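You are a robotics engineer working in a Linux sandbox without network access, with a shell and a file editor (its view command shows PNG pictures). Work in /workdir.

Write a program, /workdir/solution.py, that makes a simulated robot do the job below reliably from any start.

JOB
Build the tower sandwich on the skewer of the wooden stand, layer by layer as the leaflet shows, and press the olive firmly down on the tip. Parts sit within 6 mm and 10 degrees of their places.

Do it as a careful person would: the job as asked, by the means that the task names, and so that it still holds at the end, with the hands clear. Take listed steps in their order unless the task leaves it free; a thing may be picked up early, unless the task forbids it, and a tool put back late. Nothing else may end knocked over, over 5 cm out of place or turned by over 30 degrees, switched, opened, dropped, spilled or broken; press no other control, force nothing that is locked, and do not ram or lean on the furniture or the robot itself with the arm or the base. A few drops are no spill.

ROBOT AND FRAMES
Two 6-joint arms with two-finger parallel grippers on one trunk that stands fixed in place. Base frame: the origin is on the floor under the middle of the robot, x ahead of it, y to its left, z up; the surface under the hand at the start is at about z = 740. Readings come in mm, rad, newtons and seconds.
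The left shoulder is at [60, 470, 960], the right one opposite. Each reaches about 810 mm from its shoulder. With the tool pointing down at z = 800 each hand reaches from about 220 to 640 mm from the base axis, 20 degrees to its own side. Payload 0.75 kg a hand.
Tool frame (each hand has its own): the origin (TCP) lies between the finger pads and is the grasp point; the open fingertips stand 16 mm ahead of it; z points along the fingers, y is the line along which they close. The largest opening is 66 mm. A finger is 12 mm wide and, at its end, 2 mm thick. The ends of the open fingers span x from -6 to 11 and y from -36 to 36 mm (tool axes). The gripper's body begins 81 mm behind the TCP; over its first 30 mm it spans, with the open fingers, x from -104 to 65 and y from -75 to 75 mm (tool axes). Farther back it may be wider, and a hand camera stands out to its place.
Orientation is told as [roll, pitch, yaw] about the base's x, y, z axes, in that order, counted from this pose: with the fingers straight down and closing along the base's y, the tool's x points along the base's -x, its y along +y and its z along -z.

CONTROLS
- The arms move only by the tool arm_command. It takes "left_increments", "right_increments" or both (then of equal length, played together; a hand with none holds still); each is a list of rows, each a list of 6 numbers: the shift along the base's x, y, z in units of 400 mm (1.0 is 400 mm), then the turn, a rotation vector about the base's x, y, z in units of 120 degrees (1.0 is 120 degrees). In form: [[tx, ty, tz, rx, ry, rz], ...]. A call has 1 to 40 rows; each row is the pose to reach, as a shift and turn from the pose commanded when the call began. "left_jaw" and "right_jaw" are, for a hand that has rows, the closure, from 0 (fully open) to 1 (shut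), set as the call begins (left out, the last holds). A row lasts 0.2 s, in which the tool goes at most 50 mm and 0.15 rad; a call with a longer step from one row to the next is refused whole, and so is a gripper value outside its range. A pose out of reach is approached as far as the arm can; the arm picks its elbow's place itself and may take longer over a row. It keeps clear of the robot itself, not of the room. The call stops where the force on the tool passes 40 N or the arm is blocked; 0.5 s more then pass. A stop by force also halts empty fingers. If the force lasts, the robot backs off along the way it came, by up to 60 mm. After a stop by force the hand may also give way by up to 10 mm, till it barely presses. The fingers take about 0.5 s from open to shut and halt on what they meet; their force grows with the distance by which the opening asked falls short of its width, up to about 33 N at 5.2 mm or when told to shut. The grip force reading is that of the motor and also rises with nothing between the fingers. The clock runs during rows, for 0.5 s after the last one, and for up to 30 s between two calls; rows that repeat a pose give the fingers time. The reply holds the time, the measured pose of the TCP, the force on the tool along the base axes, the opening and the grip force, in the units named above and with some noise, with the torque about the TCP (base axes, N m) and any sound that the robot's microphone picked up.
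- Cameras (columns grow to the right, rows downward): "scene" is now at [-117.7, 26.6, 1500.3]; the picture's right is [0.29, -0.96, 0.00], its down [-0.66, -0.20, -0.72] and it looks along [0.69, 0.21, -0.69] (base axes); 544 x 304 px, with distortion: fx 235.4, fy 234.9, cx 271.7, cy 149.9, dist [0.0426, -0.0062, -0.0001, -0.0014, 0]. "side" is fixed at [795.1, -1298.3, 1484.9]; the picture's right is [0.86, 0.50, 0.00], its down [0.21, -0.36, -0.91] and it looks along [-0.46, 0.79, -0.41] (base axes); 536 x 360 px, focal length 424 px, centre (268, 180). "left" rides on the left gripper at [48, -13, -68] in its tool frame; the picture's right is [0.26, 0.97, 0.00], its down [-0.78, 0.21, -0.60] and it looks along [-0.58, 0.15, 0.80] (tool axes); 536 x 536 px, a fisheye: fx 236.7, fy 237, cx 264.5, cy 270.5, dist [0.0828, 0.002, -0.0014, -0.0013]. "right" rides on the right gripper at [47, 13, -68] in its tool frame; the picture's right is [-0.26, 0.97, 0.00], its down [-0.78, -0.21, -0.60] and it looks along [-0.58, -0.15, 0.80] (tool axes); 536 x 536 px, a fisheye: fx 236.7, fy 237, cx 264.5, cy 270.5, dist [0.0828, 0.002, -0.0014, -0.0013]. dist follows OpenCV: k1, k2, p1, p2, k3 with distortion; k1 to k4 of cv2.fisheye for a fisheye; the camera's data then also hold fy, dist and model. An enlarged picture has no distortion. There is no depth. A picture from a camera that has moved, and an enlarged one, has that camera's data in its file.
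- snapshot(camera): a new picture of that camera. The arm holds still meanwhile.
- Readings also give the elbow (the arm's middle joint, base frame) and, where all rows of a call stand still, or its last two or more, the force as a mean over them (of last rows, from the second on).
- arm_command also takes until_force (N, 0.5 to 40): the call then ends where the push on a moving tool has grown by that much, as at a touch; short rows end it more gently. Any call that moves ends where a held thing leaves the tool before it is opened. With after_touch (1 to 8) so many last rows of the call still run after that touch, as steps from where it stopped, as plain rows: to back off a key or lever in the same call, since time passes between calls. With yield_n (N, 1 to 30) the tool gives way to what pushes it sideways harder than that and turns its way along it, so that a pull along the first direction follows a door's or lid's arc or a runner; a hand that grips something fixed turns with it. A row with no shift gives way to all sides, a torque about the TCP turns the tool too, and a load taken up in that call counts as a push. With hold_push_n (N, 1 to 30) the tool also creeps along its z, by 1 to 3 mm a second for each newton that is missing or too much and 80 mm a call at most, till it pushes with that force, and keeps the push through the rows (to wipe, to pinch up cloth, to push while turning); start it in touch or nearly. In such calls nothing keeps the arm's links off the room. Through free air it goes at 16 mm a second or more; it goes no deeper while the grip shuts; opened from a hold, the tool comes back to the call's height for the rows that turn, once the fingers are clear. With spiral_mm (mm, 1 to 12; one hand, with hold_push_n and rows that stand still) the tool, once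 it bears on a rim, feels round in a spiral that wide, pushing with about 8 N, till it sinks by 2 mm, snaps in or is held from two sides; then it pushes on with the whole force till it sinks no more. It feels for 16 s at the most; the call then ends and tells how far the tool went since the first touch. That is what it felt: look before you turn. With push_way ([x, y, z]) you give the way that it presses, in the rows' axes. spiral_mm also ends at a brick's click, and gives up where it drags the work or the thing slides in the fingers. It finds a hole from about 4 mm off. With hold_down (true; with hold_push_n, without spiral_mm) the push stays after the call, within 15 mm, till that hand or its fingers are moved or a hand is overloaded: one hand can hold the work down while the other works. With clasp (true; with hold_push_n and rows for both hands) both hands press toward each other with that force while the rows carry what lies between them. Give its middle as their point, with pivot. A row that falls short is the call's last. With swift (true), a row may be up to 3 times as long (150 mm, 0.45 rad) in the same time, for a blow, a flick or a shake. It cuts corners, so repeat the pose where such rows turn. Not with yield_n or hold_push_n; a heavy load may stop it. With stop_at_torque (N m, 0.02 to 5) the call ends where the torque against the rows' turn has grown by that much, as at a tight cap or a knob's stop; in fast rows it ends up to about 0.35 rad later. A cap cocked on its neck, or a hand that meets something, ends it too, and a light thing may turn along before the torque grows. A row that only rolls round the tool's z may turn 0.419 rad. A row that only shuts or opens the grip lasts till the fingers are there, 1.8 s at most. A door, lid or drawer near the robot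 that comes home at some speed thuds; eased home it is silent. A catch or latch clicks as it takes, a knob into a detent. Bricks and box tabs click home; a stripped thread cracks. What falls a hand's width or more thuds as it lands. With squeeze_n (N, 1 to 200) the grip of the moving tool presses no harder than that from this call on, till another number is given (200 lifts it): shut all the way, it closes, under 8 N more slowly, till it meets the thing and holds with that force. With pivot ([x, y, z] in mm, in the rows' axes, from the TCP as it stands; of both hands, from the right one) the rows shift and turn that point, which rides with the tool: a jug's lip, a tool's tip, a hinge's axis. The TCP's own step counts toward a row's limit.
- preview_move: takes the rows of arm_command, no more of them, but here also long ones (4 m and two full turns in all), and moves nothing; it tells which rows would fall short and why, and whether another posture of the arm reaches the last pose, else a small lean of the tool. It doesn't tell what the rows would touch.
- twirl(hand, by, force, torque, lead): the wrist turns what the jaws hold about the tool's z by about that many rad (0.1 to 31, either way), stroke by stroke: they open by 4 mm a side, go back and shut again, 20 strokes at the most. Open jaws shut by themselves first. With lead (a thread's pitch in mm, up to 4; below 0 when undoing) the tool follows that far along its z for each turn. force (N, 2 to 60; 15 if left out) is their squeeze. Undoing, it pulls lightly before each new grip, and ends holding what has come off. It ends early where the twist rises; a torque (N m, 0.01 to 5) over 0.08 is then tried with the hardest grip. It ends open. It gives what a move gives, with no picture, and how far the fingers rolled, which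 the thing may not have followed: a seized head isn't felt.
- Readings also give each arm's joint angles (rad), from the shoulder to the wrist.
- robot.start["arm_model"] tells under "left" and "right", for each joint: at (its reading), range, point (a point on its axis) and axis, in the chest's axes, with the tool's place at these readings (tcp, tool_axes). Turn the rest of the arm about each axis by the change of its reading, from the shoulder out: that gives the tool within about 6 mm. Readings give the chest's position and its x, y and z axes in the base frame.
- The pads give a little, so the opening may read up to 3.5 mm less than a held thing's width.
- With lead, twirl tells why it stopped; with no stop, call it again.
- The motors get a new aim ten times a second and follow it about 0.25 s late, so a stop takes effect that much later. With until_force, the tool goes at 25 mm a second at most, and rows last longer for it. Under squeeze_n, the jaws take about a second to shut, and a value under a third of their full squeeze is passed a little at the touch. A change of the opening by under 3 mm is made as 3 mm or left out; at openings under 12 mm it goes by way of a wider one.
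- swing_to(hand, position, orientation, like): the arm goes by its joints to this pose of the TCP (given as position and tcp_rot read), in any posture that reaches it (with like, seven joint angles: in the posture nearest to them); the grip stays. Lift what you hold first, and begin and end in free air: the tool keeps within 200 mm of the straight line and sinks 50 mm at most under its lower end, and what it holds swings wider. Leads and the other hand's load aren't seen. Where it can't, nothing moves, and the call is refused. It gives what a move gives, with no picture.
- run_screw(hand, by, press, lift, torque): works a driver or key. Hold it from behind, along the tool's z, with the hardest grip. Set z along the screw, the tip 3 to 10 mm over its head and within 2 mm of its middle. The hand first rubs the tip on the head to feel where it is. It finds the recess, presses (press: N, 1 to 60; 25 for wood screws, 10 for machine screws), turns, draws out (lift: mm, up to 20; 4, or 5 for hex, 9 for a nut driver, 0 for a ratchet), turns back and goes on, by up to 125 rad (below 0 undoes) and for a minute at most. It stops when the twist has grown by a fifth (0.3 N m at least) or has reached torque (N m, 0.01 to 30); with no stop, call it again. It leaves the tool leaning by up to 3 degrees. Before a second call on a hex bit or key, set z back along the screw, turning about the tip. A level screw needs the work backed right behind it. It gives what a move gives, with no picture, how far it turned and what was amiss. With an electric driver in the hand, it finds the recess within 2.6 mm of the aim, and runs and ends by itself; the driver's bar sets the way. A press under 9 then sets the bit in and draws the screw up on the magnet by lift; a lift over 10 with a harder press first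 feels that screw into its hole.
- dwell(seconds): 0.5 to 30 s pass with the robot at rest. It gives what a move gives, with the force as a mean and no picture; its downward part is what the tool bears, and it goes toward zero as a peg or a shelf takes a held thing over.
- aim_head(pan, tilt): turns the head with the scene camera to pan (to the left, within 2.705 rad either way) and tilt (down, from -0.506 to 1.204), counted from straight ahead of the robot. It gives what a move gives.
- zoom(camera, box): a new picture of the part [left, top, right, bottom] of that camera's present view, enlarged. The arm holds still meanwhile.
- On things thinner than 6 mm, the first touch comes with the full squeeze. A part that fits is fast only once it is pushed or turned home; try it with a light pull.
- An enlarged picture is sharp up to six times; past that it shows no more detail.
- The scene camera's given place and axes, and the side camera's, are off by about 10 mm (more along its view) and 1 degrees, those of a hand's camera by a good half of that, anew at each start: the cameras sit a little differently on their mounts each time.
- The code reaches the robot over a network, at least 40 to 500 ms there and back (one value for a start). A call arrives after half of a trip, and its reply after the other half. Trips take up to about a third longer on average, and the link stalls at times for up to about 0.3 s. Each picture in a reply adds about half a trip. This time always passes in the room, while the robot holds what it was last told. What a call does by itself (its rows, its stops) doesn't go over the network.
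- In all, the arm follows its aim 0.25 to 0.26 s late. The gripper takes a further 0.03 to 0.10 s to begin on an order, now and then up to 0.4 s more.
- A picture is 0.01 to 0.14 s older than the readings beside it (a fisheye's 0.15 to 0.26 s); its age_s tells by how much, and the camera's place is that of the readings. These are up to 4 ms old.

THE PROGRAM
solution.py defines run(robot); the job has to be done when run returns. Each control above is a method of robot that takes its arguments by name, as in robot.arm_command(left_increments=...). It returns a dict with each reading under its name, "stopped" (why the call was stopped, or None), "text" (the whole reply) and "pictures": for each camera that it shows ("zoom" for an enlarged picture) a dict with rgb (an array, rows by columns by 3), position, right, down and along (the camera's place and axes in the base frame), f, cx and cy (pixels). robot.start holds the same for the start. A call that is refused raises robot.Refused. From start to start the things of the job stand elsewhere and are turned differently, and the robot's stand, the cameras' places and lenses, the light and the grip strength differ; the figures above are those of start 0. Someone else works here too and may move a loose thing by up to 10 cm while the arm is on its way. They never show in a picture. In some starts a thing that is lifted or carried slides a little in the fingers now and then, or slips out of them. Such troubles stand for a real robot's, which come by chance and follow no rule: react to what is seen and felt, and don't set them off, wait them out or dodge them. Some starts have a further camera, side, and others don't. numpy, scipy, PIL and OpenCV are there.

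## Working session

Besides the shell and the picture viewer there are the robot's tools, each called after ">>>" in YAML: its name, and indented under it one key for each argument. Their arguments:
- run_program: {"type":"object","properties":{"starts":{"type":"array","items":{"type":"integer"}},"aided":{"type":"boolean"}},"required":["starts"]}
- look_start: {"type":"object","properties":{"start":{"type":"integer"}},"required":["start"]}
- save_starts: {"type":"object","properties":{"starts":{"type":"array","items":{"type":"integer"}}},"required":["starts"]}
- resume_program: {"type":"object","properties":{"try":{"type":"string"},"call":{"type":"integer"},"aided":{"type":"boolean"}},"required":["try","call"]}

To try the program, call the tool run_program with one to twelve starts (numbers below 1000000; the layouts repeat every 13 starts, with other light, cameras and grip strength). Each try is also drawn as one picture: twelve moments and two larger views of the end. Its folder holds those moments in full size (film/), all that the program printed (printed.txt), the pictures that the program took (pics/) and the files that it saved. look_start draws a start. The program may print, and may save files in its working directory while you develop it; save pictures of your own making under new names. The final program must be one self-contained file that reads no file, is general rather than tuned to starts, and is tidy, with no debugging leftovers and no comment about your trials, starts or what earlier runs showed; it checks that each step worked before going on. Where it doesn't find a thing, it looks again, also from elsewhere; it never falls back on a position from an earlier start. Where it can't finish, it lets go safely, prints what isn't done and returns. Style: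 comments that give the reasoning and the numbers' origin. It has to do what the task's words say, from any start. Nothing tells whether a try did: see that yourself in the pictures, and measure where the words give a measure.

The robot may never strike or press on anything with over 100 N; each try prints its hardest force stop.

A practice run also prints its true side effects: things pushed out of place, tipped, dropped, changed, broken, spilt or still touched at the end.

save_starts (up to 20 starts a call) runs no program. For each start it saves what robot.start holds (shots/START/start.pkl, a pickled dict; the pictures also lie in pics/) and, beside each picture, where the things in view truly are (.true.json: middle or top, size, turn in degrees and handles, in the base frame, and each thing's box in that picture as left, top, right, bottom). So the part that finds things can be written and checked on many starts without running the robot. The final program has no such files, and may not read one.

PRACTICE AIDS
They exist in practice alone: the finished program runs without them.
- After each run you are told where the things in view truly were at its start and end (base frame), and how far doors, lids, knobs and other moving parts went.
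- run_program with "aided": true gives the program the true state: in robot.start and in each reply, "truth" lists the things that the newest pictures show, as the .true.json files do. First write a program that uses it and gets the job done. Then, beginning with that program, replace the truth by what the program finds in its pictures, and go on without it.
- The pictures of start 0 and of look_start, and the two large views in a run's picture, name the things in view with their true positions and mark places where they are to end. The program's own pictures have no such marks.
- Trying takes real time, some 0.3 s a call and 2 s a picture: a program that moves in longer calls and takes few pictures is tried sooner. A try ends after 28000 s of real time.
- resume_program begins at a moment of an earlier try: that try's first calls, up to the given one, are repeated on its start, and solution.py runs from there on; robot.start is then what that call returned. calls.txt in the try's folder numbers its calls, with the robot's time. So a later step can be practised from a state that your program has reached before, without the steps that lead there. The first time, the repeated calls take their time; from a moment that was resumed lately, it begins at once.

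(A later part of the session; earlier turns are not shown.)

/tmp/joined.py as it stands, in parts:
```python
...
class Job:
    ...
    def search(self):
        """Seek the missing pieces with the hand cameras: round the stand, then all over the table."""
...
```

```bash
cd /workdir && cut -c1-220 runs/043_start703/log.txt | head -80; python3 - <<'E'
import pickle
d=pickle.load(open('/workdir/runs/042_start703/state.pkl','rb'))
print([(s['call'],s['layers']) for s in d['states']][:12])
E
```

```text
 217 table 0 [378.16 117.23] 98.7 17 ['large toast', 'chicken patty']
 219   found large toast at (379, 115, 778) tilt 0.00
 227   found chicken patty at (376, 109, 790) tilt 0.00
 228 LAYER 1 large toast at (379, 115, 778) tilt 0.00 right lean -0.7 cost 11.3 heading -74 RELAY
 230   merged
 230   locate [ 4.04 -1.78 25.  ] [-0.  0.  1.] 5.83
 231   merged
 231   locate [-2.11  1.05 -0.  ] [-0.  0.  1.] 4.66
 231 <run_path>.Trouble: the large toast doesn't lie as it seemed to < advance:2147 limited:2195 add_layer:2125 take:1909 locate:1896
 239 table 0 [378.18 117.21] 98.7 18 ['large toast']
 245   found large toast at (387, 127, 803) tilt 0.00
 246 SHOVE large toast at (387, 127, 803) left [44.26 -8.11  0.  ] cost 7.3 [ 0.28 -0.79 -0.54] [337.46 149.07 811.33]
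 249   shove [-1.01 -0.07 -0.01] [-4.5, 4.9, 7.8]
 250   shove [-0.03 -0.9  -0.31] [-6.5, 4.8, 5.7]
 251   shove [-0.39  1.06  0.28] [-7.5, 4.1, 5.5]
 252   shove [ 0.74 -0.47 -1.25] [-8.0, 4.0, 5.7]
 261 table 0 [378.16 117.24] 98.7 18 ['large toast']
 263   found large toast at (360, 36, 773) tilt 0.71
 264 LAYER 1 chicken patty at (376, 109, 790) tilt 0.00 left lean -0.7 cost 6.5 heading -115 RELAY
 266   merged
 266   locate [  0.75   7.67 -12.  ] [ 0. -0.  1.] 4.53
 267 <run_path>.Trouble: the chicken patty isn't where it should be < advance:2147 limited:2195 add_layer:2125 take:1909 locate:1884 outline_of:661 best_blob:653
 275 table 0 [378.17 117.24] 98.7 18 ['chicken patty']
 277   found chicken patty at (378, 118, 779) tilt 0.00
 278 LAYER 1 chicken patty at (378, 118, 779) tilt 0.00 left lean -0.8 cost 6.8 heading 97 RELAY
 280 <run_path>.Trouble: the chicken patty isn't where it should be < advance:2147 limited:2195 add_layer:2125 take:1909 locate:1884 outline_of:661 best_blob:653
 288 table 0 [378.15 117.23] 98.7 18 ['chicken patty']
 290   found chicken patty at (381, 103, 779) tilt 0.00
 291 LAYER 1 chicken patty at (381, 103, 779) tilt 0.00 left lean -0.7 cost 6.5 heading 31 RELAY
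 293   merged
 293   locate [-2.2  10.64  0.  ] [ 0. -0.  1.] 4.56
 294   merged
 294   locate [ 0.13  3.13 -0.  ] [-0.  0.  1.] 4.20
 294 <run_path>.Trouble: the chicken patty doesn't lie as it seemed to < advance:2147 limited:2195 add_layer:2125 take:1909 locate:1896
 302 table 0 [378.16 117.23] 98.7 18 ['chicken patty']
 304   found chicken patty at (363, 113, 778) tilt 0.00
 305 LAYER 1 chicken patty at (363, 113, 778) tilt 0.00 left lean -0.8 cost 7.5 heading 149 RELAY
 308   merged
 308   locate [10.49  3.79  0.01] [ 0. -0.  1.] 3.91
 309   merged
 309   locate [ 3.16 -0.59 -0.01] [-0. -0.  1.] 4.10
 309 <run_path>.Trouble: the chicken patty doesn't lie as it seemed to < advance:2147 limited:2195 add_layer:2125 take:1909 locate:1896
 318 table 0 [378.16 117.24] 98.7 18 ['chicken patty']
 320   found chicken patty at (377, 119, 779) tilt 0.00
 321 LAYER 1 chicken patty at (377, 119, 779) tilt 0.00 left lean -0.8 cost 8.8 heading 97 RELAY
 323   merged
 323   locate [-0.27 -1.98  0.  ] [ 0. -0.  1.] 4.33
 323     both [-0.28 -1.8   0.01] [ 0. -0.  1.] 2.96
 323 <run_path>.Trouble: the chicken patty doesn't lie as it seemed to < advance:2147 limited:2195 add_layer:2125 take:1909 locate:1896
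 331 table 0 [378.18 117.23] 98.7 18 ['chicken patty']
 333   found chicken patty at (378, 118, 779) tilt 0.00
 334 LAYER 1 chicken patty at (378, 118, 779) tilt 0.00 left lean -0.8 cost 8.8 heading 62 RELAY
 336   merged
 336   locate [ 0.7  -0.88  0.  ] [ 0. -0.  1.] 4.14
 336     both [ 0.41 -0.91  0.  ] [-0.  0.  1.] 3.00
 336 <run_path>.Trouble: the chicken patty doesn't lie as it seemed to < advance:2147 limited:2195 add_layer:2125 take:1909 locate:1896
 344 table 0 [378.16 117.27] 98.7 18 ['chicken patty']
 346   found chicken patty at (377, 103, 779) tilt 0.00
 347 LAYER 1 large toast at (667, 381, 746) tilt 0.00 left lean -0.55 cost 7.2 heading 153 RELAY
 349   locate [ 0.88 -0.46  0.01] [ 0. -0.  1.] 0.44
 351   at grip [-0.86 -0.05  0.77 -0.08  0.01  0.14]
 353   set down at [368. 250. 758.] 10
 366   found large toast at (365, 249, 758) tilt 0.00
 366 table 0 [378.17 117.23] 98.7 19 []
 366 LAYER 1 large toast at (365, 249, 758) tilt 0.00 left lean -0.7 cost 6.5 heading 10 RELAY
 368   locate [ 0.59  0.33 -0.01] [-0.  0.  1.] 0.45
 368     both [ 0.56  0.32 -0.02] [-0.  0.  1.] 0.34
 370   at grip [-0.57 -0.03 -0.39 -0.03 -0.09 -0.04]
 372   set down at [368. 250. 758.] 10
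 385   found large toast at (368, 250, 758) tilt 0.00
 385 table 0 [378.17 117.25] 98.7 19 []
 385 LAYER 1 large toast at (368, 250, 758) tilt 0.00 left lean -0.7 cost 6.5 heading 10 RELAY
 387   locate [0.59 0.13 0.  ] [-0.  0.  1.] 0.49
 387     both [ 0.54  0.13 -0.01] [-0.  0.  1.] 0.34
 389   at grip [-0.28 -0.17  1.28 -0.19 -0.47  0.14]
 391   set down at [368. 250. 758.] 10
 404   found large toast at (368, 251, 758) tilt 0.00
 404 table 0 [378.18 117.27] 98.7 19 []
 404 LAYER 1 large toast at (368, 251, 758) tilt 0.00 left lean -0.7 cost 6.5 heading 10 RELAY
 406   locate [ 0.56  0.26 -0.01] [-0.  0.  1.] 0.46
[(133, 0), (151, 0), (187, 0), (210, 1), (220, 1), (238, 1), (286, 1), (333, 1), (380, 1), (412, 1), (434, 1), (482, 1)]
```

```bash
cd /workdir && for r in runs/03[6-9]_* runs/04[01]_*; do grep -H -B3 -A3 "Trouble\|stopped" $r/log.txt | cut -c1-230 | sed 's/<run_path>.//; s/runs\///; s/\/log.txt//' ; done | grep -v "^036_start404" | head -120
```

```text
036_start403- 140 LAYER 1 olive at (618, 28, 765) tilt 0.00 left lean -0.7 cost 10.3 heading 121 RELAY
036_start403- 144   locate [ 1.74 -0.08 -0.  ] [-0. -0.  1.] 0.10
036_start403- 144     both [ 1.72 -0.07 -0.02] [-0. -0.  1.] 0.12
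036_start403: 144 Trouble: the olive can't be gripped as planned < advance:2062 take:1858
036_start403- 152   grown? 0.00 3.0 [26.97  0.53  0.64]
036_start403- 152 table 0 [510.82 104.84] 86.7 19 []
036_start403- 152 LAYER 1 olive at (620, 28, 765) tilt 0.00 left lean 0.76 cost 14.2 heading -60 RELAY
--
036_start403- 454 LAYER 8 tomato at (678, -194, 752) tilt 0.31 right lean -0.8 cost 7.5 heading -173 RELAY
036_start403- 457   locate [-0.14 -0.11  0.31] [ 0.32 -0.    0.95] 0.87
036_start403- 457     both [-0.14 -0.07  0.08] [ 0.31 -0.    0.95] 0.55
036_start403: 464 Trouble: the right arm doesn't get to its aim < advance:2062 take:1866 settle:916
036_start403- 473   grown? 0.00 18.5 [11.05  0.36  0.92]
036_start403- 473 table 7 [510.78 105.13] 86.7 12 []
036_start403- 473 LAYER 8 tomato at (677, -194, 752) tilt 0.31 right lean -0.8 cost 8.3 heading -137 RELAY
038_start501- 435   locate [-0.02 -0.32 -0.59] [0.24 0.04 0.97] 0.55
038_start501- 435     both [ 0.06 -0.31 -0.51] [0.24 0.03 0.97] 0.48
038_start501- 437   at grip [-1.04 -0.23 -0.04 -0.01  0.11  0.19]
038_start501: 438   [arm_command stopped: stopped in row 5 (right hand): the held thing left the tool; the commanded pose is now the measured one]
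038_start501: 440 Trouble: the cheddar isn't in the fingers as it should be < advance:2120 take:1913 check_grip:1926
038_start501- 449   grown? 0.00 8.4 [34.84  0.53  0.82]
038_start501- 449   found cheddar at (645, -219, 744) tilt 0.00
038_start501- 449 table 9 [449.7   84.53] 89.2 10 []
038_start502- 241     both [-0.25 -0.14 -0.01] [-0.  0.  1.] 0.26
038_start502- 243   at grip [-0.17  0.14  0.84 -0.01 -0.27  0.45]
038_start502- 246   held [0.3  0.25] 0.71 swing 1.7 0.85 width 43.3 3.1
038_start502: 248   [arm_command stopped: stopped in row 23 (right hand): the held thing left the tool; the commanded pose is now the measured one]
038_start502- 248   [heard: thud]
038_start502: 248 Trouble: the right arm stopped in row 23 (right hand): the held thing left the tool; the commanded pose is now the measured one < advance:2122 thread:2016 aim:1998 travel:984 arrive:904
038_start502- 257   grown? 0.03 46.1 [34.53  0.68  0.97]
038_start502- 257 table 3 [443.63  90.93] 165.7 15 ['tomato']
038_start502- 269   found tomato at (483, 64, 777) tilt 0.00
--
038_start502- 420     both [ 1.18 -1.37 -0.37] [ 0.41 -0.24  0.88] 1.03
038_start502- 423   at grip [-0.87 -0.3   0.39  0.14 -0.22 -0.33]
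038_start502- 426   held [-0.45  0.25] 0.72 swing 3.1 0.62 width 43.2 2.9
038_start502: 426 Trouble: the left arm finds no free way < advance:2122 thread:2016 aim:1998 travel:975 route:966
038_start502- 434   grown? 0.00 22.0 [9.65 0.32 0.89]
038_start502- 434 table 7 [443.66  90.91] 165.7 11 []
038_start502- 434   set down at [416.48 225.   756.5 ] 30
038_start504- 589   locate [-5.7   3.75 -5.17] [ 0. -0.  1.] 3.42
038_start504- 590   merged
038_start504- 590   locate [-0.02 -0.1   0.  ] [ 0. -0.  1.] 3.37
038_start504: 590 Trouble: the cucumber doesn't lie as it seemed to < advance:2120 take:1894 locate:1881
038_start504- 598   grown? 0.00 39.5 [12.48  0.33  0.94]
038_start504- 598 table 11 [456.36 192.67] 89.7 7 ['cucumber']
038_start504- 602   found cucumber at (439, -101, 770) tilt 1.03
039_start511- 223   held [ 0.3  -0.05] 0.53 swing 0.0 0.00 width 37.5 3.2
039_start511- 226   through [ 0.19 -0.53 -0.23]
039_start511- 227   held [-0.45 -0.05] 0.56 swing 0.0 0.00 width 37.5 3.4
039_start511: 231   [arm_command stopped: stopped in row 5 (right hand): the held thing left the tool; the commanded pose is now the measured one]
039_start511: 234 Trouble: the right arm stopped in row 5 (right hand): the held thing left the tool; the commanded pose is now the measured one < advance:2122 thread:2031 settle:911 glide:899 arrive:904
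039_start511- 242   grown? 1.00 0.2 [34.66  0.72  1.03]
039_start511- 242 table 3 [438.88  49.01] 89.2 16 []
039_start511- 242 LAYER 4 tomato at (616, -312, 753) tilt 0.38 right lean -0.75 cost 0.2 heading 173 
040_start514- 441     both [ 0.42 -0.17 -0.41] [0.24 0.03 0.97] 0.41
040_start514- 444   at grip [ 0.84 -0.15  0.61  0.05 -0.34 -0.35]
040_start514- 447   held [-1.5   0.55] 0.71 swing 17.0 0.59 width 36.2 5.1
040_start514: 447 Trouble: the cheddar sits awry in the fingers < advance:2122 thread:2016 aim:1992
040_start514- 456   grown? 0.00 8.4 [34.66  0.52  0.84]
040_start514- 456 table 9 [448.66  84.62] 89.2 9 []
040_start514- 456   set down at [ 347.84 -125.    756.5 ] 130
040_start516- 446     both [ 0.12 -0.25  0.  ] [0. 0. 1.] 0.22
040_start516- 451   at grip [ 1.56  0.46  1.49  0.08 -0.19 -0.09]
040_start516- 453   set down at [472.34   0.   756.5 ] -100
040_start516: 455   [arm_command stopped: stopped in row 21 (right hand): the held thing left the tool; the commanded pose is now the measured one]
040_start516: 455 Trouble: the right arm stopped in row 21 (right hand): the held thing left the tool; the commanded pose is now the measured one < advance:2118 set_down:1964 travel:984 arrive:904
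040_start516- 463   grown? 0.00 18.2 [10.51  0.36  0.91]
040_start516- 463   found tomato at (476, -18, 757) tilt 0.00
040_start516- 463 table 7 [498.44 139.25] 90.2 12 []
040_start517- 423 LAYER 8 tomato at (636, -85, 752) tilt 0.33 right lean -0.8 cost 8.9 heading -157 RELAY
040_start517- 426   locate [0.56 0.26 0.29] [0.33 0.01 0.94] 0.76
040_start517- 426     both [0.48 0.24 0.05] [0.32 0.01 0.95] 0.52
040_start517: 426 Trouble: the tomato can't be gripped as planned < advance:2117 take:1898
040_start517- 435   grown? 0.00 20.4 [9.81 0.34 0.89]
040_start517- 435 table 7 [455.45 193.41] 89.7 12 []
040_start517- 435 LAYER 8 tomato at (637, -84, 752) tilt 0.33 right lean 0.9 cost 13.9 heading 20 RELAY
--
040_start517- 874   press [-3.38 -4.13 -3.61] [-3.9, -4.1, 23.1]
040_start517- 875   press [-3.34 -4.2  -3.6 ] [-7.4, -3.8, 25.3]
040_start517- 876   press [-3.34 -4.2  -3.71] [-6.0, -3.9, 27.7]
040_start517: 878 Trouble: the olive hasn't snapped home < advance:2108 press:2067
040_start517- 886   grown? 0.98 0.4 [67.12  0.65  0.49]
040_start517- 886 table 19 [455.44 193.87] 89.7 0 []
040_start517- 886 TAKE OFF left -0.7 -180
040_start519- 358   held [0.15 0.1 ] 0.50 swing -0.0 0.00 width 40.2 3.5
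040_start519- 361   through [-0.18 -1.39  5.51]
040_start519- 362   held [ 0.   -0.05] 0.51 swing -0.0 0.00 width 40.2 2.7
040_start519: 364   [arm_command stopped: stopped in row 6 (right hand): the held thing left the tool; the commanded pose is now the measured one]
040_start519: 367 Trouble: the right arm stopped in row 6 (right hand): the held thing left the tool; the commanded pose is now the measured one < advance:2122 thread:2030 glide:899 arrive:904
040_start519- 376   grown? 1.00 0.2 [9.17 0.38 0.93]
040_start519- 376 table 7 [466.73  20.25] 8.7 12 []
040_start519- 376 LAYER 8 tomato at (539, -357, 756) tilt 0.00 right lean -0.75 cost 0.2 heading 151 
--
040_start519- 378     both [-0.67 -0.66  0.01] [ 0. -0.  1.] 0.26
040_start519- 381   at grip [-0.29 -0.08 -0.84 -0.17 -0.3  -0.03]
040_start519- 384   held [-0.9  0.1] 0.76 swing 1.7 0.70 width 42.3 3.1
040_start519: 386   [arm_command stopped: stopped in row 19 (right hand): the held thing left the tool; the commanded pose is now the measured one]
040_start519- 386   [heard: thud]
040_start519: 386 Trouble: the right arm stopped in row 19 (right hand): the held thing left the tool; the commanded pose is now the measured one < advance:2122 thread:2016 aim:1998 travel:984 arrive:904
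040_start519- 394   grown? 0.00 18.1 [9.06 0.36 0.92]
040_start519- 394   found tomato at (405, -104, 757) tilt 0.00
040_start519- 394 table 7 [466.73  20.26] 8.7 12 []
```

```bash
cd /workdir && diff -r dev/parts_c9 dev/parts
```

```text
diff -r dev/parts_c9/p8_scene.py dev/parts/p8_scene.py
25c25,27
<         self.view = None  # the last overview in which everything was accounted for
---
>         self.awaited = False  # whether the next layer may have gone onto the skewer
>         self.perched = False  # whether it hangs on the tip instead
>         self.view = None  # the last overview with everything accounted for, and nothing on the disc
46a49,52
>     def bears(self, piece):
>         """Whether a piece has fallen on the stand's disc."""
>         return np.linalg.norm(piece.middle[:2] - self.stand) < PLATE.width / 2
> 
51c57,58
<         """What a piece can lie or lean on: table, board, the stand's disc, and other pieces."""
---
>         """What a piece can lie or lean on: table, board, disc, the lowest layers, and other pieces."""
>         level = [self.layer(n) for n in range(min(self.built, 3))] + self.pieces
53c60
<                 + [box_around(piece) for piece in self.pieces if piece.tilt < 0.15])
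---
>                 + [box_around(piece) for piece in level if piece.tilt < 0.15])
91,95c98,107
<         patch = Blob(mosaic, np.s_[0:, 0:], cover(mosaic, layer, 0.75))
<         note("  grown?", "%.2f %.1f" % (changed[patch.mask].mean(), patch.colour_cost(layer.kind, mosaic.white)), patch.hsv / [1, 1, mosaic.white])  # DEV
<         if (self.missing()[layer.kind] and changed[patch.mask].mean() > 0.6
<                 and patch.colour_cost(layer.kind, mosaic.white) < 15):
<             self.built += 1
---
> 
>         def shows(piece):
>             patch = Blob(mosaic, np.s_[0:, 0:], cover(mosaic, piece, 0.75))
>             note("  grown?" if piece is layer else "  perched?", "%.2f %.1f" % (changed[patch.mask].mean(), patch.colour_cost(layer.kind, mosaic.white)), patch.hsv / [1, 1, mosaic.white])  # DEV
>             return changed[patch.mask].mean() > 0.6 and patch.colour_cost(piece.kind, mosaic.white) < 15
> 
>         gone = self.awaited and self.missing()[layer.kind] > 0
>         arrived = gone and shows(layer)
>         self.perched = gone and not arrived and shows(Piece(layer.kind, upright(*self.stand, TIP_Z)))
>         self.built += int(arrived)
143c155
<         if not self.missing() and self.built < len(RECIPE):
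---
>         if not (self.missing() or any(map(self.bears, self.pieces))) and self.built < len(RECIPE):
diff -r dev/parts_c9/p9_plan.py dev/parts/p9_plan.py
25c25,26
<     """The pieces that the growing tower would make much harder to grip, or impossible."""
---
>     """The pieces that lie on the stand, or that the growing tower would make much harder to grip."""
>     yield from filter(table.bears, table.pieces)
139,140c140,143
<         """The best grip with which one of these pieces can be taken straight to the skewer."""
<         return cheapest(grip._replace(cost=grip.cost + cost) for (arm, lean), cost in self.ways.items()
---
>         """The best grip with which one of these pieces can be taken straight to the skewer. One that
>         lies on its side is rather stood up first, as it may come to sit askew in the fingers."""
>         return cheapest(grip._replace(cost=grip.cost + cost + 3 * DETOUR * (piece.tilt > 1))
>                         for (arm, lean), cost in self.ways.items()
diff -r dev/parts_c9/pa_job.py dev/parts/pa_job.py
115,116c115
<         """A grip or else a shove that gets the first of these pieces that can be moved to a better
<         spot. No kind is moved about more than five times."""
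---
>         """A grip or else a shove for the first of these pieces that can be got to a better spot."""
118,122c117,122
<             if self.moves[piece.kind] < 5:
<                 move = Planner(self.arms, self.table, piece.kind).relay([piece])
<                 if move is NO_GRIP:
<                     move = cheapest(shoves_for(self.arms, piece, self.table))
<                 if move.cost < NO_GRIP.cost:
---
>             tries = self.moves[piece.kind]
>             if tries < 6:
>                 moves = [Planner(self.arms, self.table, piece.kind).relay([piece]),
>                          cheapest(shoves_for(self.arms, piece, self.table))]
>                 moves = [move for move in moves if move.cost < NO_GRIP.cost]
>                 if moves:  # on the wood a piece is hard to make out, so there both are tried by turns
124c124
<                     return move
---
>                     return moves[tries % len(moves) if self.table.bears(piece) else 0]
302c302
<             arm.glide(tool_at(level), stride=4)
---
>             arm.settle(tool_at(level), level=4, height=4, stride=4)
309a310
>         self.table.awaited = True
352,354c353,357
<         """An olive that leans on the tip doesn't snap. Lift it off, to be put on afresh."""
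<         table, self.jammed = self.table, False
<         planner = Planner(self.arms, table.grown(len(RECIPE) - 1), OLIVE)
---
>         """Lift off a piece that leans on the tip, to be put on afresh. So an olive doesn't snap,
>         and another piece doesn't slide down."""
>         table, self.jammed = self.table.grown(min(self.table.built, len(RECIPE) - 1)), False
>         kind = RECIPE[table.built]
>         planner = Planner(self.arms, table, kind)
356c359
<             raise Trouble("no hand can reach the olive")
---
>             raise Trouble(f"no hand can reach the {kind.name}")
358,362c361,364
<         hand = hand_on(OLIVE, lean)
<         heading = planner.threading(arm, hand)[1]
<         tool = upright(*table.stand, UNDERSIDES[-1] + OLIVE.height / 2, heading) @ hand
<         note("TAKE OFF", arm.side, lean, "%.0f" % np.degrees(heading))  # DEV
<         arm.travel(raised(tool, HOVER), table.boxes(), opening=opening_for(OLIVE))
---
>         hand = hand_on(kind, lean)
>         tool = upright(*table.stand, TIP_Z + 1, planner.threading(arm, hand)[1]) @ hand
>         note("TAKE OFF", kind.name, arm.side, lean)  # DEV
>         arm.travel(raised(tool, HOVER), table.boxes(), opening=opening_for(kind))
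366c368
<         arm.held = Piece(OLIVE, np.linalg.inv(hand))
---
>         arm.held = Piece(kind, np.linalg.inv(hand))
377a380,400
>     def add_layer(self):
>         """Thread the next piece, or first move one that lies badly."""
>         table, kind = self.table, RECIPE[self.table.built]
>         if table.missing() - self.sought or all(piece.kind is not kind for piece in table.pieces):
>             self.search()
>             if self.sought[kind] and not table.awaited:  # it may have fallen onto the skewer
>                 table.awaited = True
>                 return
>         move, table.awaited = self.choose(), False
>         if isinstance(move, Shove):
>             self.shove(move.arm, move.piece, move.tool, move.shift)
>         elif move.relay:
>             self.take(move)
>             self.set_down(move.arm)
>         else:
>             self.take(move)
>             self.measure_held(move.arm, swing=True)
>             self.thread(move.arm)
>             for arm in self.arms:
>                 arm.mishaps = []
> 
380d402
<         table = self.table
381a404
>         complete = self.table.built == len(RECIPE)
384,390c407,412
<         elif table.built == len(RECIPE):
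<             if self.snapped:
<                 return True
<             if self.jammed:
<                 self.take_off()
<             else:
<                 self.press()
---
>         elif complete and self.snapped:
>             return True
>         elif self.table.perched or (complete and self.jammed):
>             self.take_off()
>         elif complete:
>             self.press()
392,406c414
<             kind = RECIPE[table.built]
<             if table.missing() - self.sought or all(p.kind is not kind for p in table.pieces):
<                 self.search()
<             move = self.choose()
<             if isinstance(move, Shove):
<                 self.shove(move.arm, move.piece, move.tool, move.shift)
<             elif move.relay:
<                 self.take(move)
<                 self.set_down(move.arm)
<             else:
<                 self.take(move)
<                 self.measure_held(move.arm, swing=True)
<                 self.thread(move.arm)
<                 for arm in self.arms:
<                     arm.mishaps = []
---
>             self.add_layer()
```

```bash
cd /workdir && python3 - <<'E'
import glob,re,collections,numpy as np
d=collections.defaultdict(list); neg=collections.defaultdict(list)
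for f in sorted(glob.glob('runs/03[89]_*/log.txt')+glob.glob('runs/04[012]_*/log.txt')):
    last=0; g=None
    for l in open(f):
        m=re.search(r'grown\? (\S+) (\S+)',l)
        if m: g=(float(m[1]),float(m[2]),f[5:17],l.split()[0])
        m=re.match(r'\s*\d+ table (\d+)',l)
        if m:
            n=int(m[1])
            if g: (d if n>last else neg)[last+1].append(g)
            last=n; g=None
for n in sorted(d):
    a=np.array([x[:2] for x in d[n]]); s=sorted(d[n])[:3]
    print(n,len(a),'changed min/med %.2f %.2f'%(a[:,0].min(),np.median(a[:,0])),'cost med/max %.1f %.1f'%(np.median(a[:,1]),a[:,1].max()),s, '| neg', sorted(neg[n])[-2:])
E
```

```text
1 34 changed min/med 0.95 0.98 cost med/max 0.5 2.8 [(0.95, 0.5, '042_start701', '214'), (0.96, 0.2, '040_start519', '175'), (0.96, 0.7, '041_start623', '175')] | neg [(0.2, 2.5, '042_start701', '181'), (1.0, 3.3, '042_start702', '162')]
2 33 changed min/med 0.67 0.96 cost med/max 0.3 2.6 [(0.67, 2.6, '042_start705', '206'), (0.94, 0.3, '039_start513', '217'), (0.95, 0.2, '039_start512', '203')] | neg [(0.0, 7.2, '042_start706', '194'), (0.08, 6.6, '042_start703', '217')]
3 33 changed min/med 1.00 1.00 cost med/max 0.2 3.0 [(1.0, 0.0, '038_start503', '256'), (1.0, 0.0, '040_start520', '258'), (1.0, 0.1, '039_start507', '266')] | neg [(0.0, 16.7, '042_start705', '222'), (0.0, 16.8, '042_start705', '242')]
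4 33 changed min/med 0.99 1.00 cost med/max 0.5 2.4 [(0.99, 1.1, '042_start705', '306'), (1.0, 0.2, '038_start504', '321'), (1.0, 0.2, '042_start701', '313')] | neg [(0.03, 46.1, '038_start502', '257'), (0.03, 46.9, '038_start502', '285')]
5 33 changed min/med 0.99 1.00 cost med/max 0.5 1.7 [(0.99, 0.0, '042_start705', '338'), (0.99, 0.3, '042_start706', '418'), (0.99, 0.6, '039_start511', '312')] | neg [(0.0, 17.8, '042_start706', '369'), (0.0, 17.8, '042_start706', '387')]
6 33 changed min/med 0.81 0.89 cost med/max 0.2 7.2 [(0.81, 7.2, '038_start504', '385'), (0.83, 3.0, '038_start506', '333'), (0.83, 3.0, '041_start623', '335')] | neg [(0.0, 3.9, '042_start701', '362'), (0.0, 4.5, '042_start705', '356')]
7 33 changed min/med 0.98 1.00 cost med/max 0.2 1.2 [(0.98, 0.5, '042_start705', '420'), (0.99, 0.1, '041_start622', '364'), (0.99, 0.2, '039_start508', '375')] | neg [(0.0, 104.8, '039_start507', '411'), (0.0, 105.0, '041_start624', '406')]
8 32 changed min/med 0.99 1.00 cost med/max 0.5 3.2 [(0.99, 0.9, '042_start705', '452'), (1.0, 0.2, '038_start504', '472'), (1.0, 0.2, '038_start506', '402')] | neg [(0.02, 18.0, '042_start701', '978'), (0.02, 18.4, '042_start701', '460')]
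9 32 changed min/med 0.99 1.00 cost med/max 0.3 1.4 [(0.99, 0.0, '042_start705', '505'), (0.99, 0.4, '039_start512', '481'), (0.99, 0.4, '041_start623', '429')] | neg [(0.0, 19.6, '042_start702', '505'), (0.0, 19.6, '042_start705', '471')]
10 32 changed min/med 0.93 1.00 cost med/max 0.3 3.2 [(0.93, 2.9, '041_start625', '469'), (0.97, 1.2, '038_start502', '549'), (0.97, 1.9, '041_start623', '460')] | neg [(0.0, 9.2, '041_start624', '544'), (0.0, 11.1, '042_start705', '525')]
11 32 changed min/med 0.98 1.00 cost med/max 0.3 1.3 [(0.98, 0.5, '042_start705', '606'), (0.99, 0.1, '040_start514', '536'), (0.99, 0.1, '042_start702', '604')] | neg [(0.0, 56.8, '040_start516', '605'), (0.0, 76.9, '038_start504', '556')]
12 32 changed min/med 0.96 0.98 cost med/max 0.2 0.8 [(0.96, 0.3, '041_start623', '527'), (0.97, 0.1, '040_start514', '572'), (0.97, 0.2, '038_start501', '565')] | neg [(0.0, 40.5, '042_start704', '645'), (0.0, 42.2, '042_start706', '696')]
13 32 changed min/med 1.00 1.00 cost med/max 0.3 1.7 [(1.0, 0.1, '040_start519', '579'), (1.0, 0.1, '042_start702', '668'), (1.0, 0.2, '038_start404', '563')] | neg []
14 32 changed min/med 0.98 0.99 cost med/max 0.1 1.1 [(0.98, 0.3, '041_start623', '593'), (0.99, 0.1, '039_start509', '599'), (0.99, 0.1, '039_start511', '616')] | neg [(0.0, 29.7, '039_start507', '726'), (0.0, 30.9, '040_start520', '709')]
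15 32 changed min/med 1.00 1.00 cost med/max 0.1 0.6 [(1.0, 0.0, '038_start503', '789'), (1.0, 0.0, '038_start505', '636'), (1.0, 0.0, '038_start506', '624')] | neg [(0.0, 58.2, '042_start704', '762'), (0.0, 74.2, '042_start702', '737')]
16 32 changed min/med 1.00 1.00 cost med/max 0.3 1.0 [(1.0, 0.0, '039_start510', '711'), (1.0, 0.0, '040_start514', '694'), (1.0, 0.0, '041_start621', '755')] | neg [(0.0, 18.7, '042_start704', '809'), (0.0, 20.4, '042_start702', '783')]
17 32 changed min/med 0.99 1.00 cost med/max 0.0 0.4 [(0.99, 0.0, '040_start520', '831'), (0.99, 0.0, '041_start626', '702'), (0.99, 0.1, '038_start501', '718')] | neg [(0.0, 9.1, '042_start705', '800'), (0.0, 9.5, '042_start706', '887')]
18 31 changed min/med 0.99 1.00 cost med/max 0.1 1.0 [(0.99, 0.1, '041_start624', '872'), (1.0, 0.0, '038_start404', '713'), (1.0, 0.0, '038_start502', '793')] | neg [(0.27, 93.7, '042_start706', '1010'), (0.27, 94.8, '042_start706', '1155')]
19 32 changed min/med 1.00 1.00 cost med/max 0.5 2.5 [(1.0, 0.2, '041_start621', '857'), (1.0, 0.3, '038_start503', '937'), (1.0, 0.3, '038_start506', '745')] | neg [(0.0, 44.7, '040_start516', '909'), (0.0, 45.0, '038_start503', '906')]
```

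```bash
cd /workdir && cat dev/parts/p2_picture.py dev/t71.py; sed -n 1,200p dev/parts/p6_table.py
```

```text
# ---------------------------------------------------------------- pictures

def tint_of(rgb):
    """A camera's colour cast: board, table and walls are all grey or white."""
    pixels = rgb.reshape(-1, 3).astype(float)
    pixels = pixels[(pixels.min(axis=1) > 80) & (pixels.max(axis=1) < 245)]
    tint = np.median(pixels / pixels.mean(axis=1, keepdims=True), axis=0)
    return tint.astype(np.float32)


class Picture:
    """A picture without colour cast, with its lens and the camera's pose."""

    def __init__(self, data, tint):
        rgb = data["rgb"].astype(np.float32)
        # Burnt-out white has lost the cast, so it must not be corrected.
        burnt = np.clip((rgb.max(axis=2, keepdims=True) - 245) / 10, 0, 1)
        burnt *= np.clip((rgb.min(axis=2, keepdims=True) - 200) / 20, 0, 1)
        self.rgb = rgb / tint * (1 - burnt) + burnt * rgb.mean(axis=2, keepdims=True)
        u, _, vt = np.linalg.svd(np.array([data["right"], data["down"], data["along"]]).T)
        self.given = pose(u @ vt, data["position"])  # as the robot believes it
        self.frame = self.given  # as calibrated
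        self.focal = np.array([data["f"], data.get("fy", data["f"])])
        self.centre = np.array([data["cx"], data["cy"]])
        self.model = data.get("model")
        self.dist = np.array(data.get("dist", []), float)
        self.size = np.array(self.rgb.shape[1::-1])

    def lens(self, local):
        """Pixels of points in the camera's own axes."""
        if self.model == "fisheye":
            radius = np.hypot(local[:, 0], local[:, 1]) + 1e-9
            theta = np.arctan2(radius, local[:, 2])
            bent = theta * np.polyval(np.r_[self.dist[::-1], 1], theta ** 2)
            flat = local[:, :2] * (bent / radius)[:, None]
        else:
            flat = local[:, :2] / np.maximum(local[:, 2:], 1e-3)
            if self.model == "radial":
                flat = cv2.projectPoints(np.c_[flat, np.ones(len(flat))], np.zeros(3),
                                         np.zeros(3), np.eye(3), self.dist)[0][:, 0]
        return flat * self.focal + self.centre

    def project(self, points):
        return self.lens((np.atleast_2d(points) - self.frame[:3, 3]) @ self.frame[:3, :3])

    def bearings(self, pixels):
        """Unit rays of pixels in the camera's own axes."""
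        flat = (np.atleast_2d(pixels) - self.centre) / self.focal
        if self.model == "fisheye":
            theta = bent = np.linalg.norm(flat, axis=1) + 1e-9
            for _ in range(12):
                theta = bent / np.polyval(np.r_[self.dist[::-1], 1], theta ** 2)
            return np.c_[flat * (np.sin(theta) / bent)[:, None], np.cos(theta)]
        if self.model == "radial":
            flat = cv2.undistortPoints(flat[:, None], np.eye(3), self.dist)[:, 0]
        return unit(np.c_[flat, np.ones(len(flat))])

    def rays(self, pixels):
        return self.bearings(pixels) @ self.frame[:3, :3].T

    def on_level(self, pixels, height):
        """Where the pixels' rays meet a level plane."""
        rays, eye = self.rays(pixels), self.frame[:3, 3]
        return eye + rays * ((height - eye[2]) / np.minimum(rays[:, 2:], -1e-6))

    def shows(self, pixels, margin=0):
        inside = np.all((pixels >= margin) & (pixels <= self.size - 1 - margin), axis=1)
        if self.model == "fisheye":  # its image circle ends about 285 px from the middle
            inside &= np.linalg.norm(pixels - self.centre, axis=1) < 280 - margin
        return inside

    def sample(self, pixels, image=None):
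        """Interpolated values at an array of pixels whose last axis is (column, row)."""
        grid = np.asarray(pixels, np.float32)
        grid = grid if grid.ndim == 3 else grid[None]
        values = cv2.remap(self.rgb if image is None else image, grid[..., 0], grid[..., 1],
                           cv2.INTER_LINEAR, borderMode=cv2.BORDER_REPLICATE)
        return values if np.ndim(pixels) == 3 else values[0]

    @cached_property
    def smooth(self):
        return cv2.GaussianBlur(self.rgb, (0, 0), 0.8)

    @cached_property
    def tinge(self):
        """How coloured each pixel is: over 1 for food and wood, next to 0 for board, steel,
        shadows and the robot.

        Blurred reflections in the steel reach a saturation of 0.2 and the palest warm food has
        0.3. Cucumber is paler still, but nothing else on the table is green.
        """
        red, green, blue = np.moveaxis(self.smooth, 2, 0)
        top = np.maximum(red, green) + 40  # damps the grain of dark parts
        return np.maximum((red - np.minimum(green, blue)) / 0.235,
                          (green - (red + blue) / 2) / 0.07) / top

    @cached_property
    def vivid(self):
        return ndimage.binary_opening(self.tinge > 1, np.ones((3, 3)))

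    @cached_property
    def white(self):
        """Brightness of the board, the brightest large thing in view."""
        return np.percentile(self.rgb.mean(axis=2), 90)

    def hue_apart(self, hue):
        """By how many degrees each pixel's hue differs from this one."""
        return np.abs((cv2.cvtColor(self.smooth, cv2.COLOR_RGB2HSV)[..., 0] - hue + 180) % 360 - 180)

    def changes(self, earlier):
        """Mask of what has changed since a picture of the same view. The two most alike
        neighbours in the tower differ by a quarter in brightness or in one colour."""
        ratio = np.log((self.smooth + 20) / (earlier.smooth + 20))
        ratio -= np.median(ratio[::4, ::4], axis=(0, 1))  # the exposure isn't steady
        return np.abs(ratio).max(axis=2) > 0.12


def glare_in(mosaic):
    """Where a lamp whitens a glossy top, and so would cut a piece in two. Unlike the shaded gap
    between two pieces, such a gap in the colour is as bright as any part of the board nearby."""
    disc = cv2.getStructuringElement(cv2.MORPH_ELLIPSE, (21, 21))
    gaps = cv2.morphologyEx(np.uint8(mosaic.vivid), cv2.MORPH_CLOSE, disc) > 0
    value = np.uint8(mosaic.smooth.max(axis=2).clip(0, 510) / 2)
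    board = ndimage.maximum_filter(cv2.medianBlur(value, 41), 101)
    pale = ndimage.binary_opening((value >= board) | (mosaic.tinge > 0.6), np.ones((3, 3)))
    seeds = ndimage.binary_opening(gaps & pale & ~mosaic.vivid, np.ones((3, 3)))
    return ndimage.binary_dilation(seeds, iterations=12, mask=pale)


def stitch(wide, tiles):
    """One sharp picture of the table, from the scene camera's place but looking straight down.

    At the table one pixel is one millimetre. The tiles' exposure is matched to the wide view.
    """
    eye = wide.given[:3, 3]
    size = (WORK_Y[1] - WORK_Y[0], WORK_X[1] - WORK_X[0])
    mosaic = Picture({"rgb": np.zeros((size[1], size[0], 3)), "position": eye,
                      "right": [0, -1, 0], "down": [-1, 0, 0], "along": [0, 0, -1],
                      "f": eye[2] - BOARD_Z, "cx": WORK_Y[1] - eye[1], "cy": WORK_X[1] - eye[0]},
                     np.ones(3, np.float32))
    columns, rows = np.meshgrid(np.arange(size[0]), np.arange(size[1]))
    rays = mosaic.rays(np.c_[columns.ravel(), rows.ravel()])
    coarse = wide.lens(rays.reshape(*rows.shape, 3)[::10, ::10].reshape(-1, 3) @ wide.given[:3, :3])
    total, weights = np.zeros_like(mosaic.rgb), np.zeros(rows.shape, np.float32)
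    for tile in tiles:
        pixels = tile.lens(rays @ tile.given[:3, :3]).reshape(*rows.shape, 2)
        weight = np.clip(np.minimum(pixels, tile.size - 1 - pixels).min(axis=2) - 1, 0, 40)
        warped = tile.sample(pixels)
        shared = weight[::10, ::10].ravel() > 0
        if shared.any():
            level = wide.sample(coarse[shared]).sum(axis=1) + 1
            gain = np.median(level / (warped[::10, ::10].reshape(-1, 3)[shared].sum(axis=1) + 1))
            total += warped * (gain * weight[..., None])
            weights += weight
    mosaic.rgb = (total / np.maximum(weights, 1e-3)[..., None]).astype(np.float32)
    mosaic.vivid = mosaic.vivid | glare_in(mosaic)
    return mosaic
# overview crops round the stand: t71.py run:call ...
exec(open('/workdir/dev/load.py').read())
ims=[]
for a in sys.argv[1:]:
    run,c=a.split(':'); c=int(c); job=offline(run,c); m=job.mosaic(c-6)
    p=m.project([(*job.table.stand,BOARD_Z+70)])[0].astype(int)
    im=np.pad(m.rgb,((150,150),(150,150),(0,0)))[p[1]:p[1]+300,p[0]+25:p[0]+275].copy()
    im=cv2.resize(im,None,fx=1.5,fy=1.5,interpolation=cv2.INTER_CUBIC)
    cv2.putText(im,a[4:],(2,14),0,0.5,(0,0,255),2); ims.append(im)
save(np.hstack(ims))


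# ---------------------------------------------------------------- the table

def strongest_edge(grey, picture, origin, heading, offsets, half_length, sweep, height):
    """Search lines on the table, across `heading`, for a fall in brightness along it.

    Returns the best heading for each offset and the median fall along that line.
    """
    falls = []
    headings = heading + np.arange(-sweep, sweep + 1e-6, 0.005)
    for angle in headings:
        ahead, along = turn(2, angle).T[:2]
        grid = (np.r_[origin[:2], height] + offsets[:, None, None] * ahead
                + np.linspace(-half_length, half_length, 41)[:, None] * along)
        before, after = (picture.sample(picture.project((grid + side * ahead).reshape(-1, 3))
                                        .reshape(len(offsets), -1, 2), grey) for side in (-2, 2))
        falls.append(np.median(before - after, axis=1))
    return headings[np.argmax(falls, axis=0)], np.max(falls, axis=0)


def find_board(mosaic, inside):
    """The board as a box: going out from a point on it, the first long fall in brightness."""
    grey, middle, yaw, halves = mosaic.smooth.mean(axis=2), np.r_[inside[:2], 0], 0.0, []
    for quarter, half_length in ((0, 250), (1, 110)):
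        reach = []
        for heading in (yaw + quarter * np.pi / 2, yaw + quarter * np.pi / 2 + np.pi):
            offsets = np.arange(20.0, 640)
            headings, falls = strongest_edge(grey, mosaic, middle, heading, offsets, half_length,
                                             0 if reach or quarter else 0.15, BOARD_Z)
            first = np.argmax(falls > min(0.1 * mosaic.white, 0.7 * falls.max()))
            best = first + np.argmax(falls[first:first + 12])
            reach.append(offsets[best])
            if not quarter and len(reach) == 1:
                yaw = headings[best]
        middle = middle + turn(2, yaw)[:, quarter] * (reach[0] - reach[1]) / 2
        halves.append(sum(reach) / 2)
    return Box(*middle[:2], yaw, *halves, 0, BOARD_Z)


def find_leaflet(mosaic, blobs):
    """The leaflet as boxes, from the tower printed in its middle and its lower edge."""
    towers = [b for b in blobs if b.area > 2500 and b.depth.max() < 45
              and (b.window[0].start < 15 or len(b.mask) > 110)]
    if not towers:
        return []
    tower = max(towers, key=lambda blob: blob.area)
    rim = mosaic.on_level(np.argwhere(tower.mask)[:, ::-1] + tower.corner, TABLE_Z)
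    foot = rim[rim[:, 0] < rim[:, 0].min() + 20].mean(axis=0)
    offsets = np.arange(5.0, 70)
    headings, falls = strongest_edge(mosaic.smooth.mean(axis=2), mosaic, foot, np.pi, offsets,
                                     170, 0.5, TABLE_Z)
    yaw = headings[np.argmax(falls)] - np.pi
    back = turn(2, yaw)[:, 0]
    foot = foot - back * offsets[np.argmax(falls)]
    # A tent card 430 mm wide and 300 mm high whose face leans back by 100 mm: five steps.
    return [Box(*(foot + back * 110)[:2], yaw, 110 - 20 * step, 220, 0, TABLE_Z + 60 * (step + 1))
            for step in range(5)]


def grain_of(mosaic, stand, hidden):
    """Heading of the wood's grain: the lines along which the disc's brightness is most even."""
    span = np.arange(-68.0, 69)
    offsets = np.stack(np.meshgrid(span, span), axis=-1)
    spots = place(pose(position=(*stand, PLATE_TOP)), np.pad(offsets.reshape(-1, 2), ((0, 0), (0, 1))))
    pixels = mosaic.project(spots).reshape(offsets.shape)
    skewer = mosaic.project([(*stand, PLATE_TOP), (*stand, TIP_Z)])
    across = unit(skewer[1] - skewer[0])[::-1] * [1, -1]
    wood = ((np.linalg.norm(offsets, axis=2) < 68) & (np.abs((pixels - skewer[0]) @ across) > 7)
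            & (mosaic.sample(pixels, np.float32(hidden)) == 0))
    values = mosaic.sample(pixels).mean(axis=2) * wood
    # What changes more slowly than over 4 mm is shadow, not grain.
    shadow = ndimage.gaussian_filter(values, 4) / (ndimage.gaussian_filter(1.0 * wood, 4) + 1e-6)
    offsets, values = offsets[wood], np.clip(values - shadow, -5, 5)[wood]
    headings, contrasts = np.radians(np.arange(0, 180, 0.5)), []
    for heading in headings:
        line = np.round(offsets @ [-np.sin(heading), np.cos(heading)] / 2).astype(int) + 34
        means = np.bincount(line, values) / np.maximum(np.bincount(line), 1)
        contrasts.append(np.var(means[line]))
    return headings[np.argmax(contrasts)] + 0.03  # the grain slants by 2 degrees to the stand's axes


# ---------------------------------------------------------------- hole and tip

def ring(radius, level=0.0, count=32):
    """Points of a circle round the z axis, and their outward directions."""
    outward = turn(2, np.arange(count) * 2 * np.pi / count)[:, :, 0]
    return outward * radius + level * UP, outward


def match_edges(picture, plane, points, outward, weights, reach, window=None, sharp=0.3):
    """The shift along a plane's x and y that lays an outline best on the picture's edges, and
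    how well it then fits (0: no better than chance, 1: perfectly).

    Points and directions are in the plane's frame. The outline is wanted on an edge where its
    weight is above zero, and off any edge where it is below. A window gives the half axes of an
    ellipse outside of which no edge counts. A change by the share `sharp` in a mm is a clear edge.
    """
    pitch = 0.15
    eye = place(np.linalg.inv(plane), picture.frame[None, :3, 3])[0]
    flat = (eye + (points - eye) * eye[2] / (eye[2] - points[:, 2:]))[:, :2]
    low = flat.min(axis=0) - reach
    xs, ys = (np.arange(a, b + 1, pitch) for a, b in zip(low, flat.max(axis=0) + reach))
    grid = np.stack([*np.meshgrid(xs, ys, indexing="ij"), np.zeros((len(xs), len(ys)))], axis=-1)
    pixels = picture.project(place(plane, grid.reshape(-1, 3))).reshape(len(xs), len(ys), 2)
    shade = np.log(picture.sample(pixels, picture.smooth) + 20)
    slopes = np.stack([ndimage.gaussian_filter(shade, (0.8, 0.8, 0), order=order) / pitch
                       for order in ((1, 0, 0), (0, 1, 0))], axis=-1)
    if window is not None:
        slopes[np.linalg.norm(grid[..., :2] / window, axis=2) > 1] = 0
    size = np.round(2 * np.array(reach) / pitch).astype(int) + 1
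    scores = np.zeros(size)
    corners = np.round((flat - flat.min(axis=0)) / pitch).astype(int)
    for (i, j), (x, y), weight in zip(corners, unit(outward[:, :2]), weights):
        # Any clear edge counts alike, however strong; edges in the wrong direction are texture.
        turned = slopes[i:i + size[0], j:j + size[1]] @ np.float32([[x, -y], [y, x]])
        across, along = np.moveaxis(np.tanh(np.linalg.norm(turned, axis=2) / sharp), 2, 0)
        scores += weight * (across - 0.6 * along * (weight > 0))
    scores = ndimage.gaussian_filter(scores / weights[weights > 0].sum(), 0.7)
    global SC; SC = scores  # DEV
    shifts = np.moveaxis(np.indices(size), 0, 2) * pitch - reach
    # Of fits that are about equally good, the smaller shift is the likelier.
    best = np.unravel_index(np.argmax(scores - 0.07 * np.sum((shifts / reach) ** 2, axis=2)), size)
    return shifts[best], scores[best]


def sight_hole(picture, piece, squash, leeway):
    """A held piece's pose after the place of its hole in a picture, and how clear that is.

    The hole is 8 mm wide and ringed by a chamfer of 10.6 mm, or by the rim of the cherry tomato's
    flat of 16 mm. Like the whole piece it is squashed by the grip, along the piece's y.
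    """
    scale, chamfer = np.array([1, squash, 1]), chamfer_of(piece.kind)
    (outer, outward), (inner, _) = ring((5.3 if chamfer else 8) * scale), ring(4 * scale, -chamfer)
    frame = piece.frame
    for reach in ((leeway, 4), (1, 1)):  # the second time with the perspective put right
        top = frame @ pose(position=UP * piece.kind.height / 2)
        shift, clarity = match_edges(picture, top, np.r_[outer, inner], np.r_[outward, outward] / scale,
                                     np.repeat([0.7, 1], len(outer)), reach)
        frame = frame @ pose(position=(*shift, 0))
    return Piece(piece.kind, frame), clarity


def sight_outline(picture, piece, squash, leeway):
    """The same for a piece that shows no hole, after its outline."""
    eye = place(np.linalg.inv(piece.frame), picture.frame[None, :3, 3])[0]
    points = vertices(piece.kind) * [1, squash, 1]
    flat = eye + (points - eye) * eye[2] / (eye[2] - points[:, 2:])
    outward = ring(1)[1]
    rim = flat[np.argmax(flat @ outward.T, axis=0)]
    shift, clarity = match_edges(picture, piece.frame, rim, outward, np.ones(len(rim)), (leeway, 3))
    return Piece(piece.kind, piece.frame @ pose(position=(*shift, 0))), clarity


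def sight_swing(picture, piece, squash):
    """The pose after the piece's swing between the pads, and how clear that is. It shows in where
    the hole's lower end is seen, against a plain ground, within its upper one."""
    depth = piece.kind.height - 2 * chamfer_of(piece.kind)
    mouth = piece.frame @ pose(position=UP * depth / 2)
    points, outward = ring(4 * np.array([1, squash, 1]), -depth)
    eye = place(np.linalg.inv(mouth), picture.frame[None, :3, 3])[0]
    far = outward @ unit(eye * [1, 1, 0]) < -0.5  # the upper rim hides the rest
    shift, clarity = match_edges(picture, mouth, points[far], outward[far], np.ones(far.sum()),
                                 (0.3 * depth, 0.15 * depth), window=(3.5, 3.5 * squash), sharp=0.8)
    # Only a ball can also swing sideways.
    swing = np.array([shift[1] * (piece.kind is CHERRY), -shift[0], 0]) * (1 / depth + 1 / eye[2])
    return Piece(piece.kind, mouth @ pose(from_rotvec(swing)) @ pose(position=-UP * depth / 2)), clarity


def sight_tip(picture, near, leeway):
    """The skewer's x and y from a picture taken aslant from above, and how clear that is.

    Chrome mirrors the room, so only its shape tells: a shaft 5 mm thick that narrows over its
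    last 8 mm to a flat of 2.2 mm. An outline has calm outside it, unlike the streaks within.
    """
    for reach in (leeway, 1):
        across = unit(np.cross(np.r_[near, 0] - picture.frame[:3, 3], UP))
        depths = np.tile(np.arange(2.0, 17), 2)[:, None]
        sides = np.repeat([across, -across], len(depths) // 2, axis=0)
        shaft = sides * np.minimum(1.1 + 1.4 * depths / 8, 2.5) - depths * UP
        flat, round_ = ring(1.1, count=16)
        beyond = round_ @ np.cross(UP, across) > 0
        calm, calm_way = np.r_[shaft, flat[beyond]], np.r_[sides, round_[beyond]]
        weights = np.r_[np.ones(len(shaft) + len(flat)), np.full(len(calm), -0.5)]
        shift, clarity = match_edges(picture, pose(position=(*near, TIP_Z)),
                                     np.r_[shaft, flat, calm + 0.8 * calm_way],
                                     np.r_[sides, round_, calm_way], weights, (reach, reach), sharp=0.6)
        near = near + shift
    return near, clarity
```

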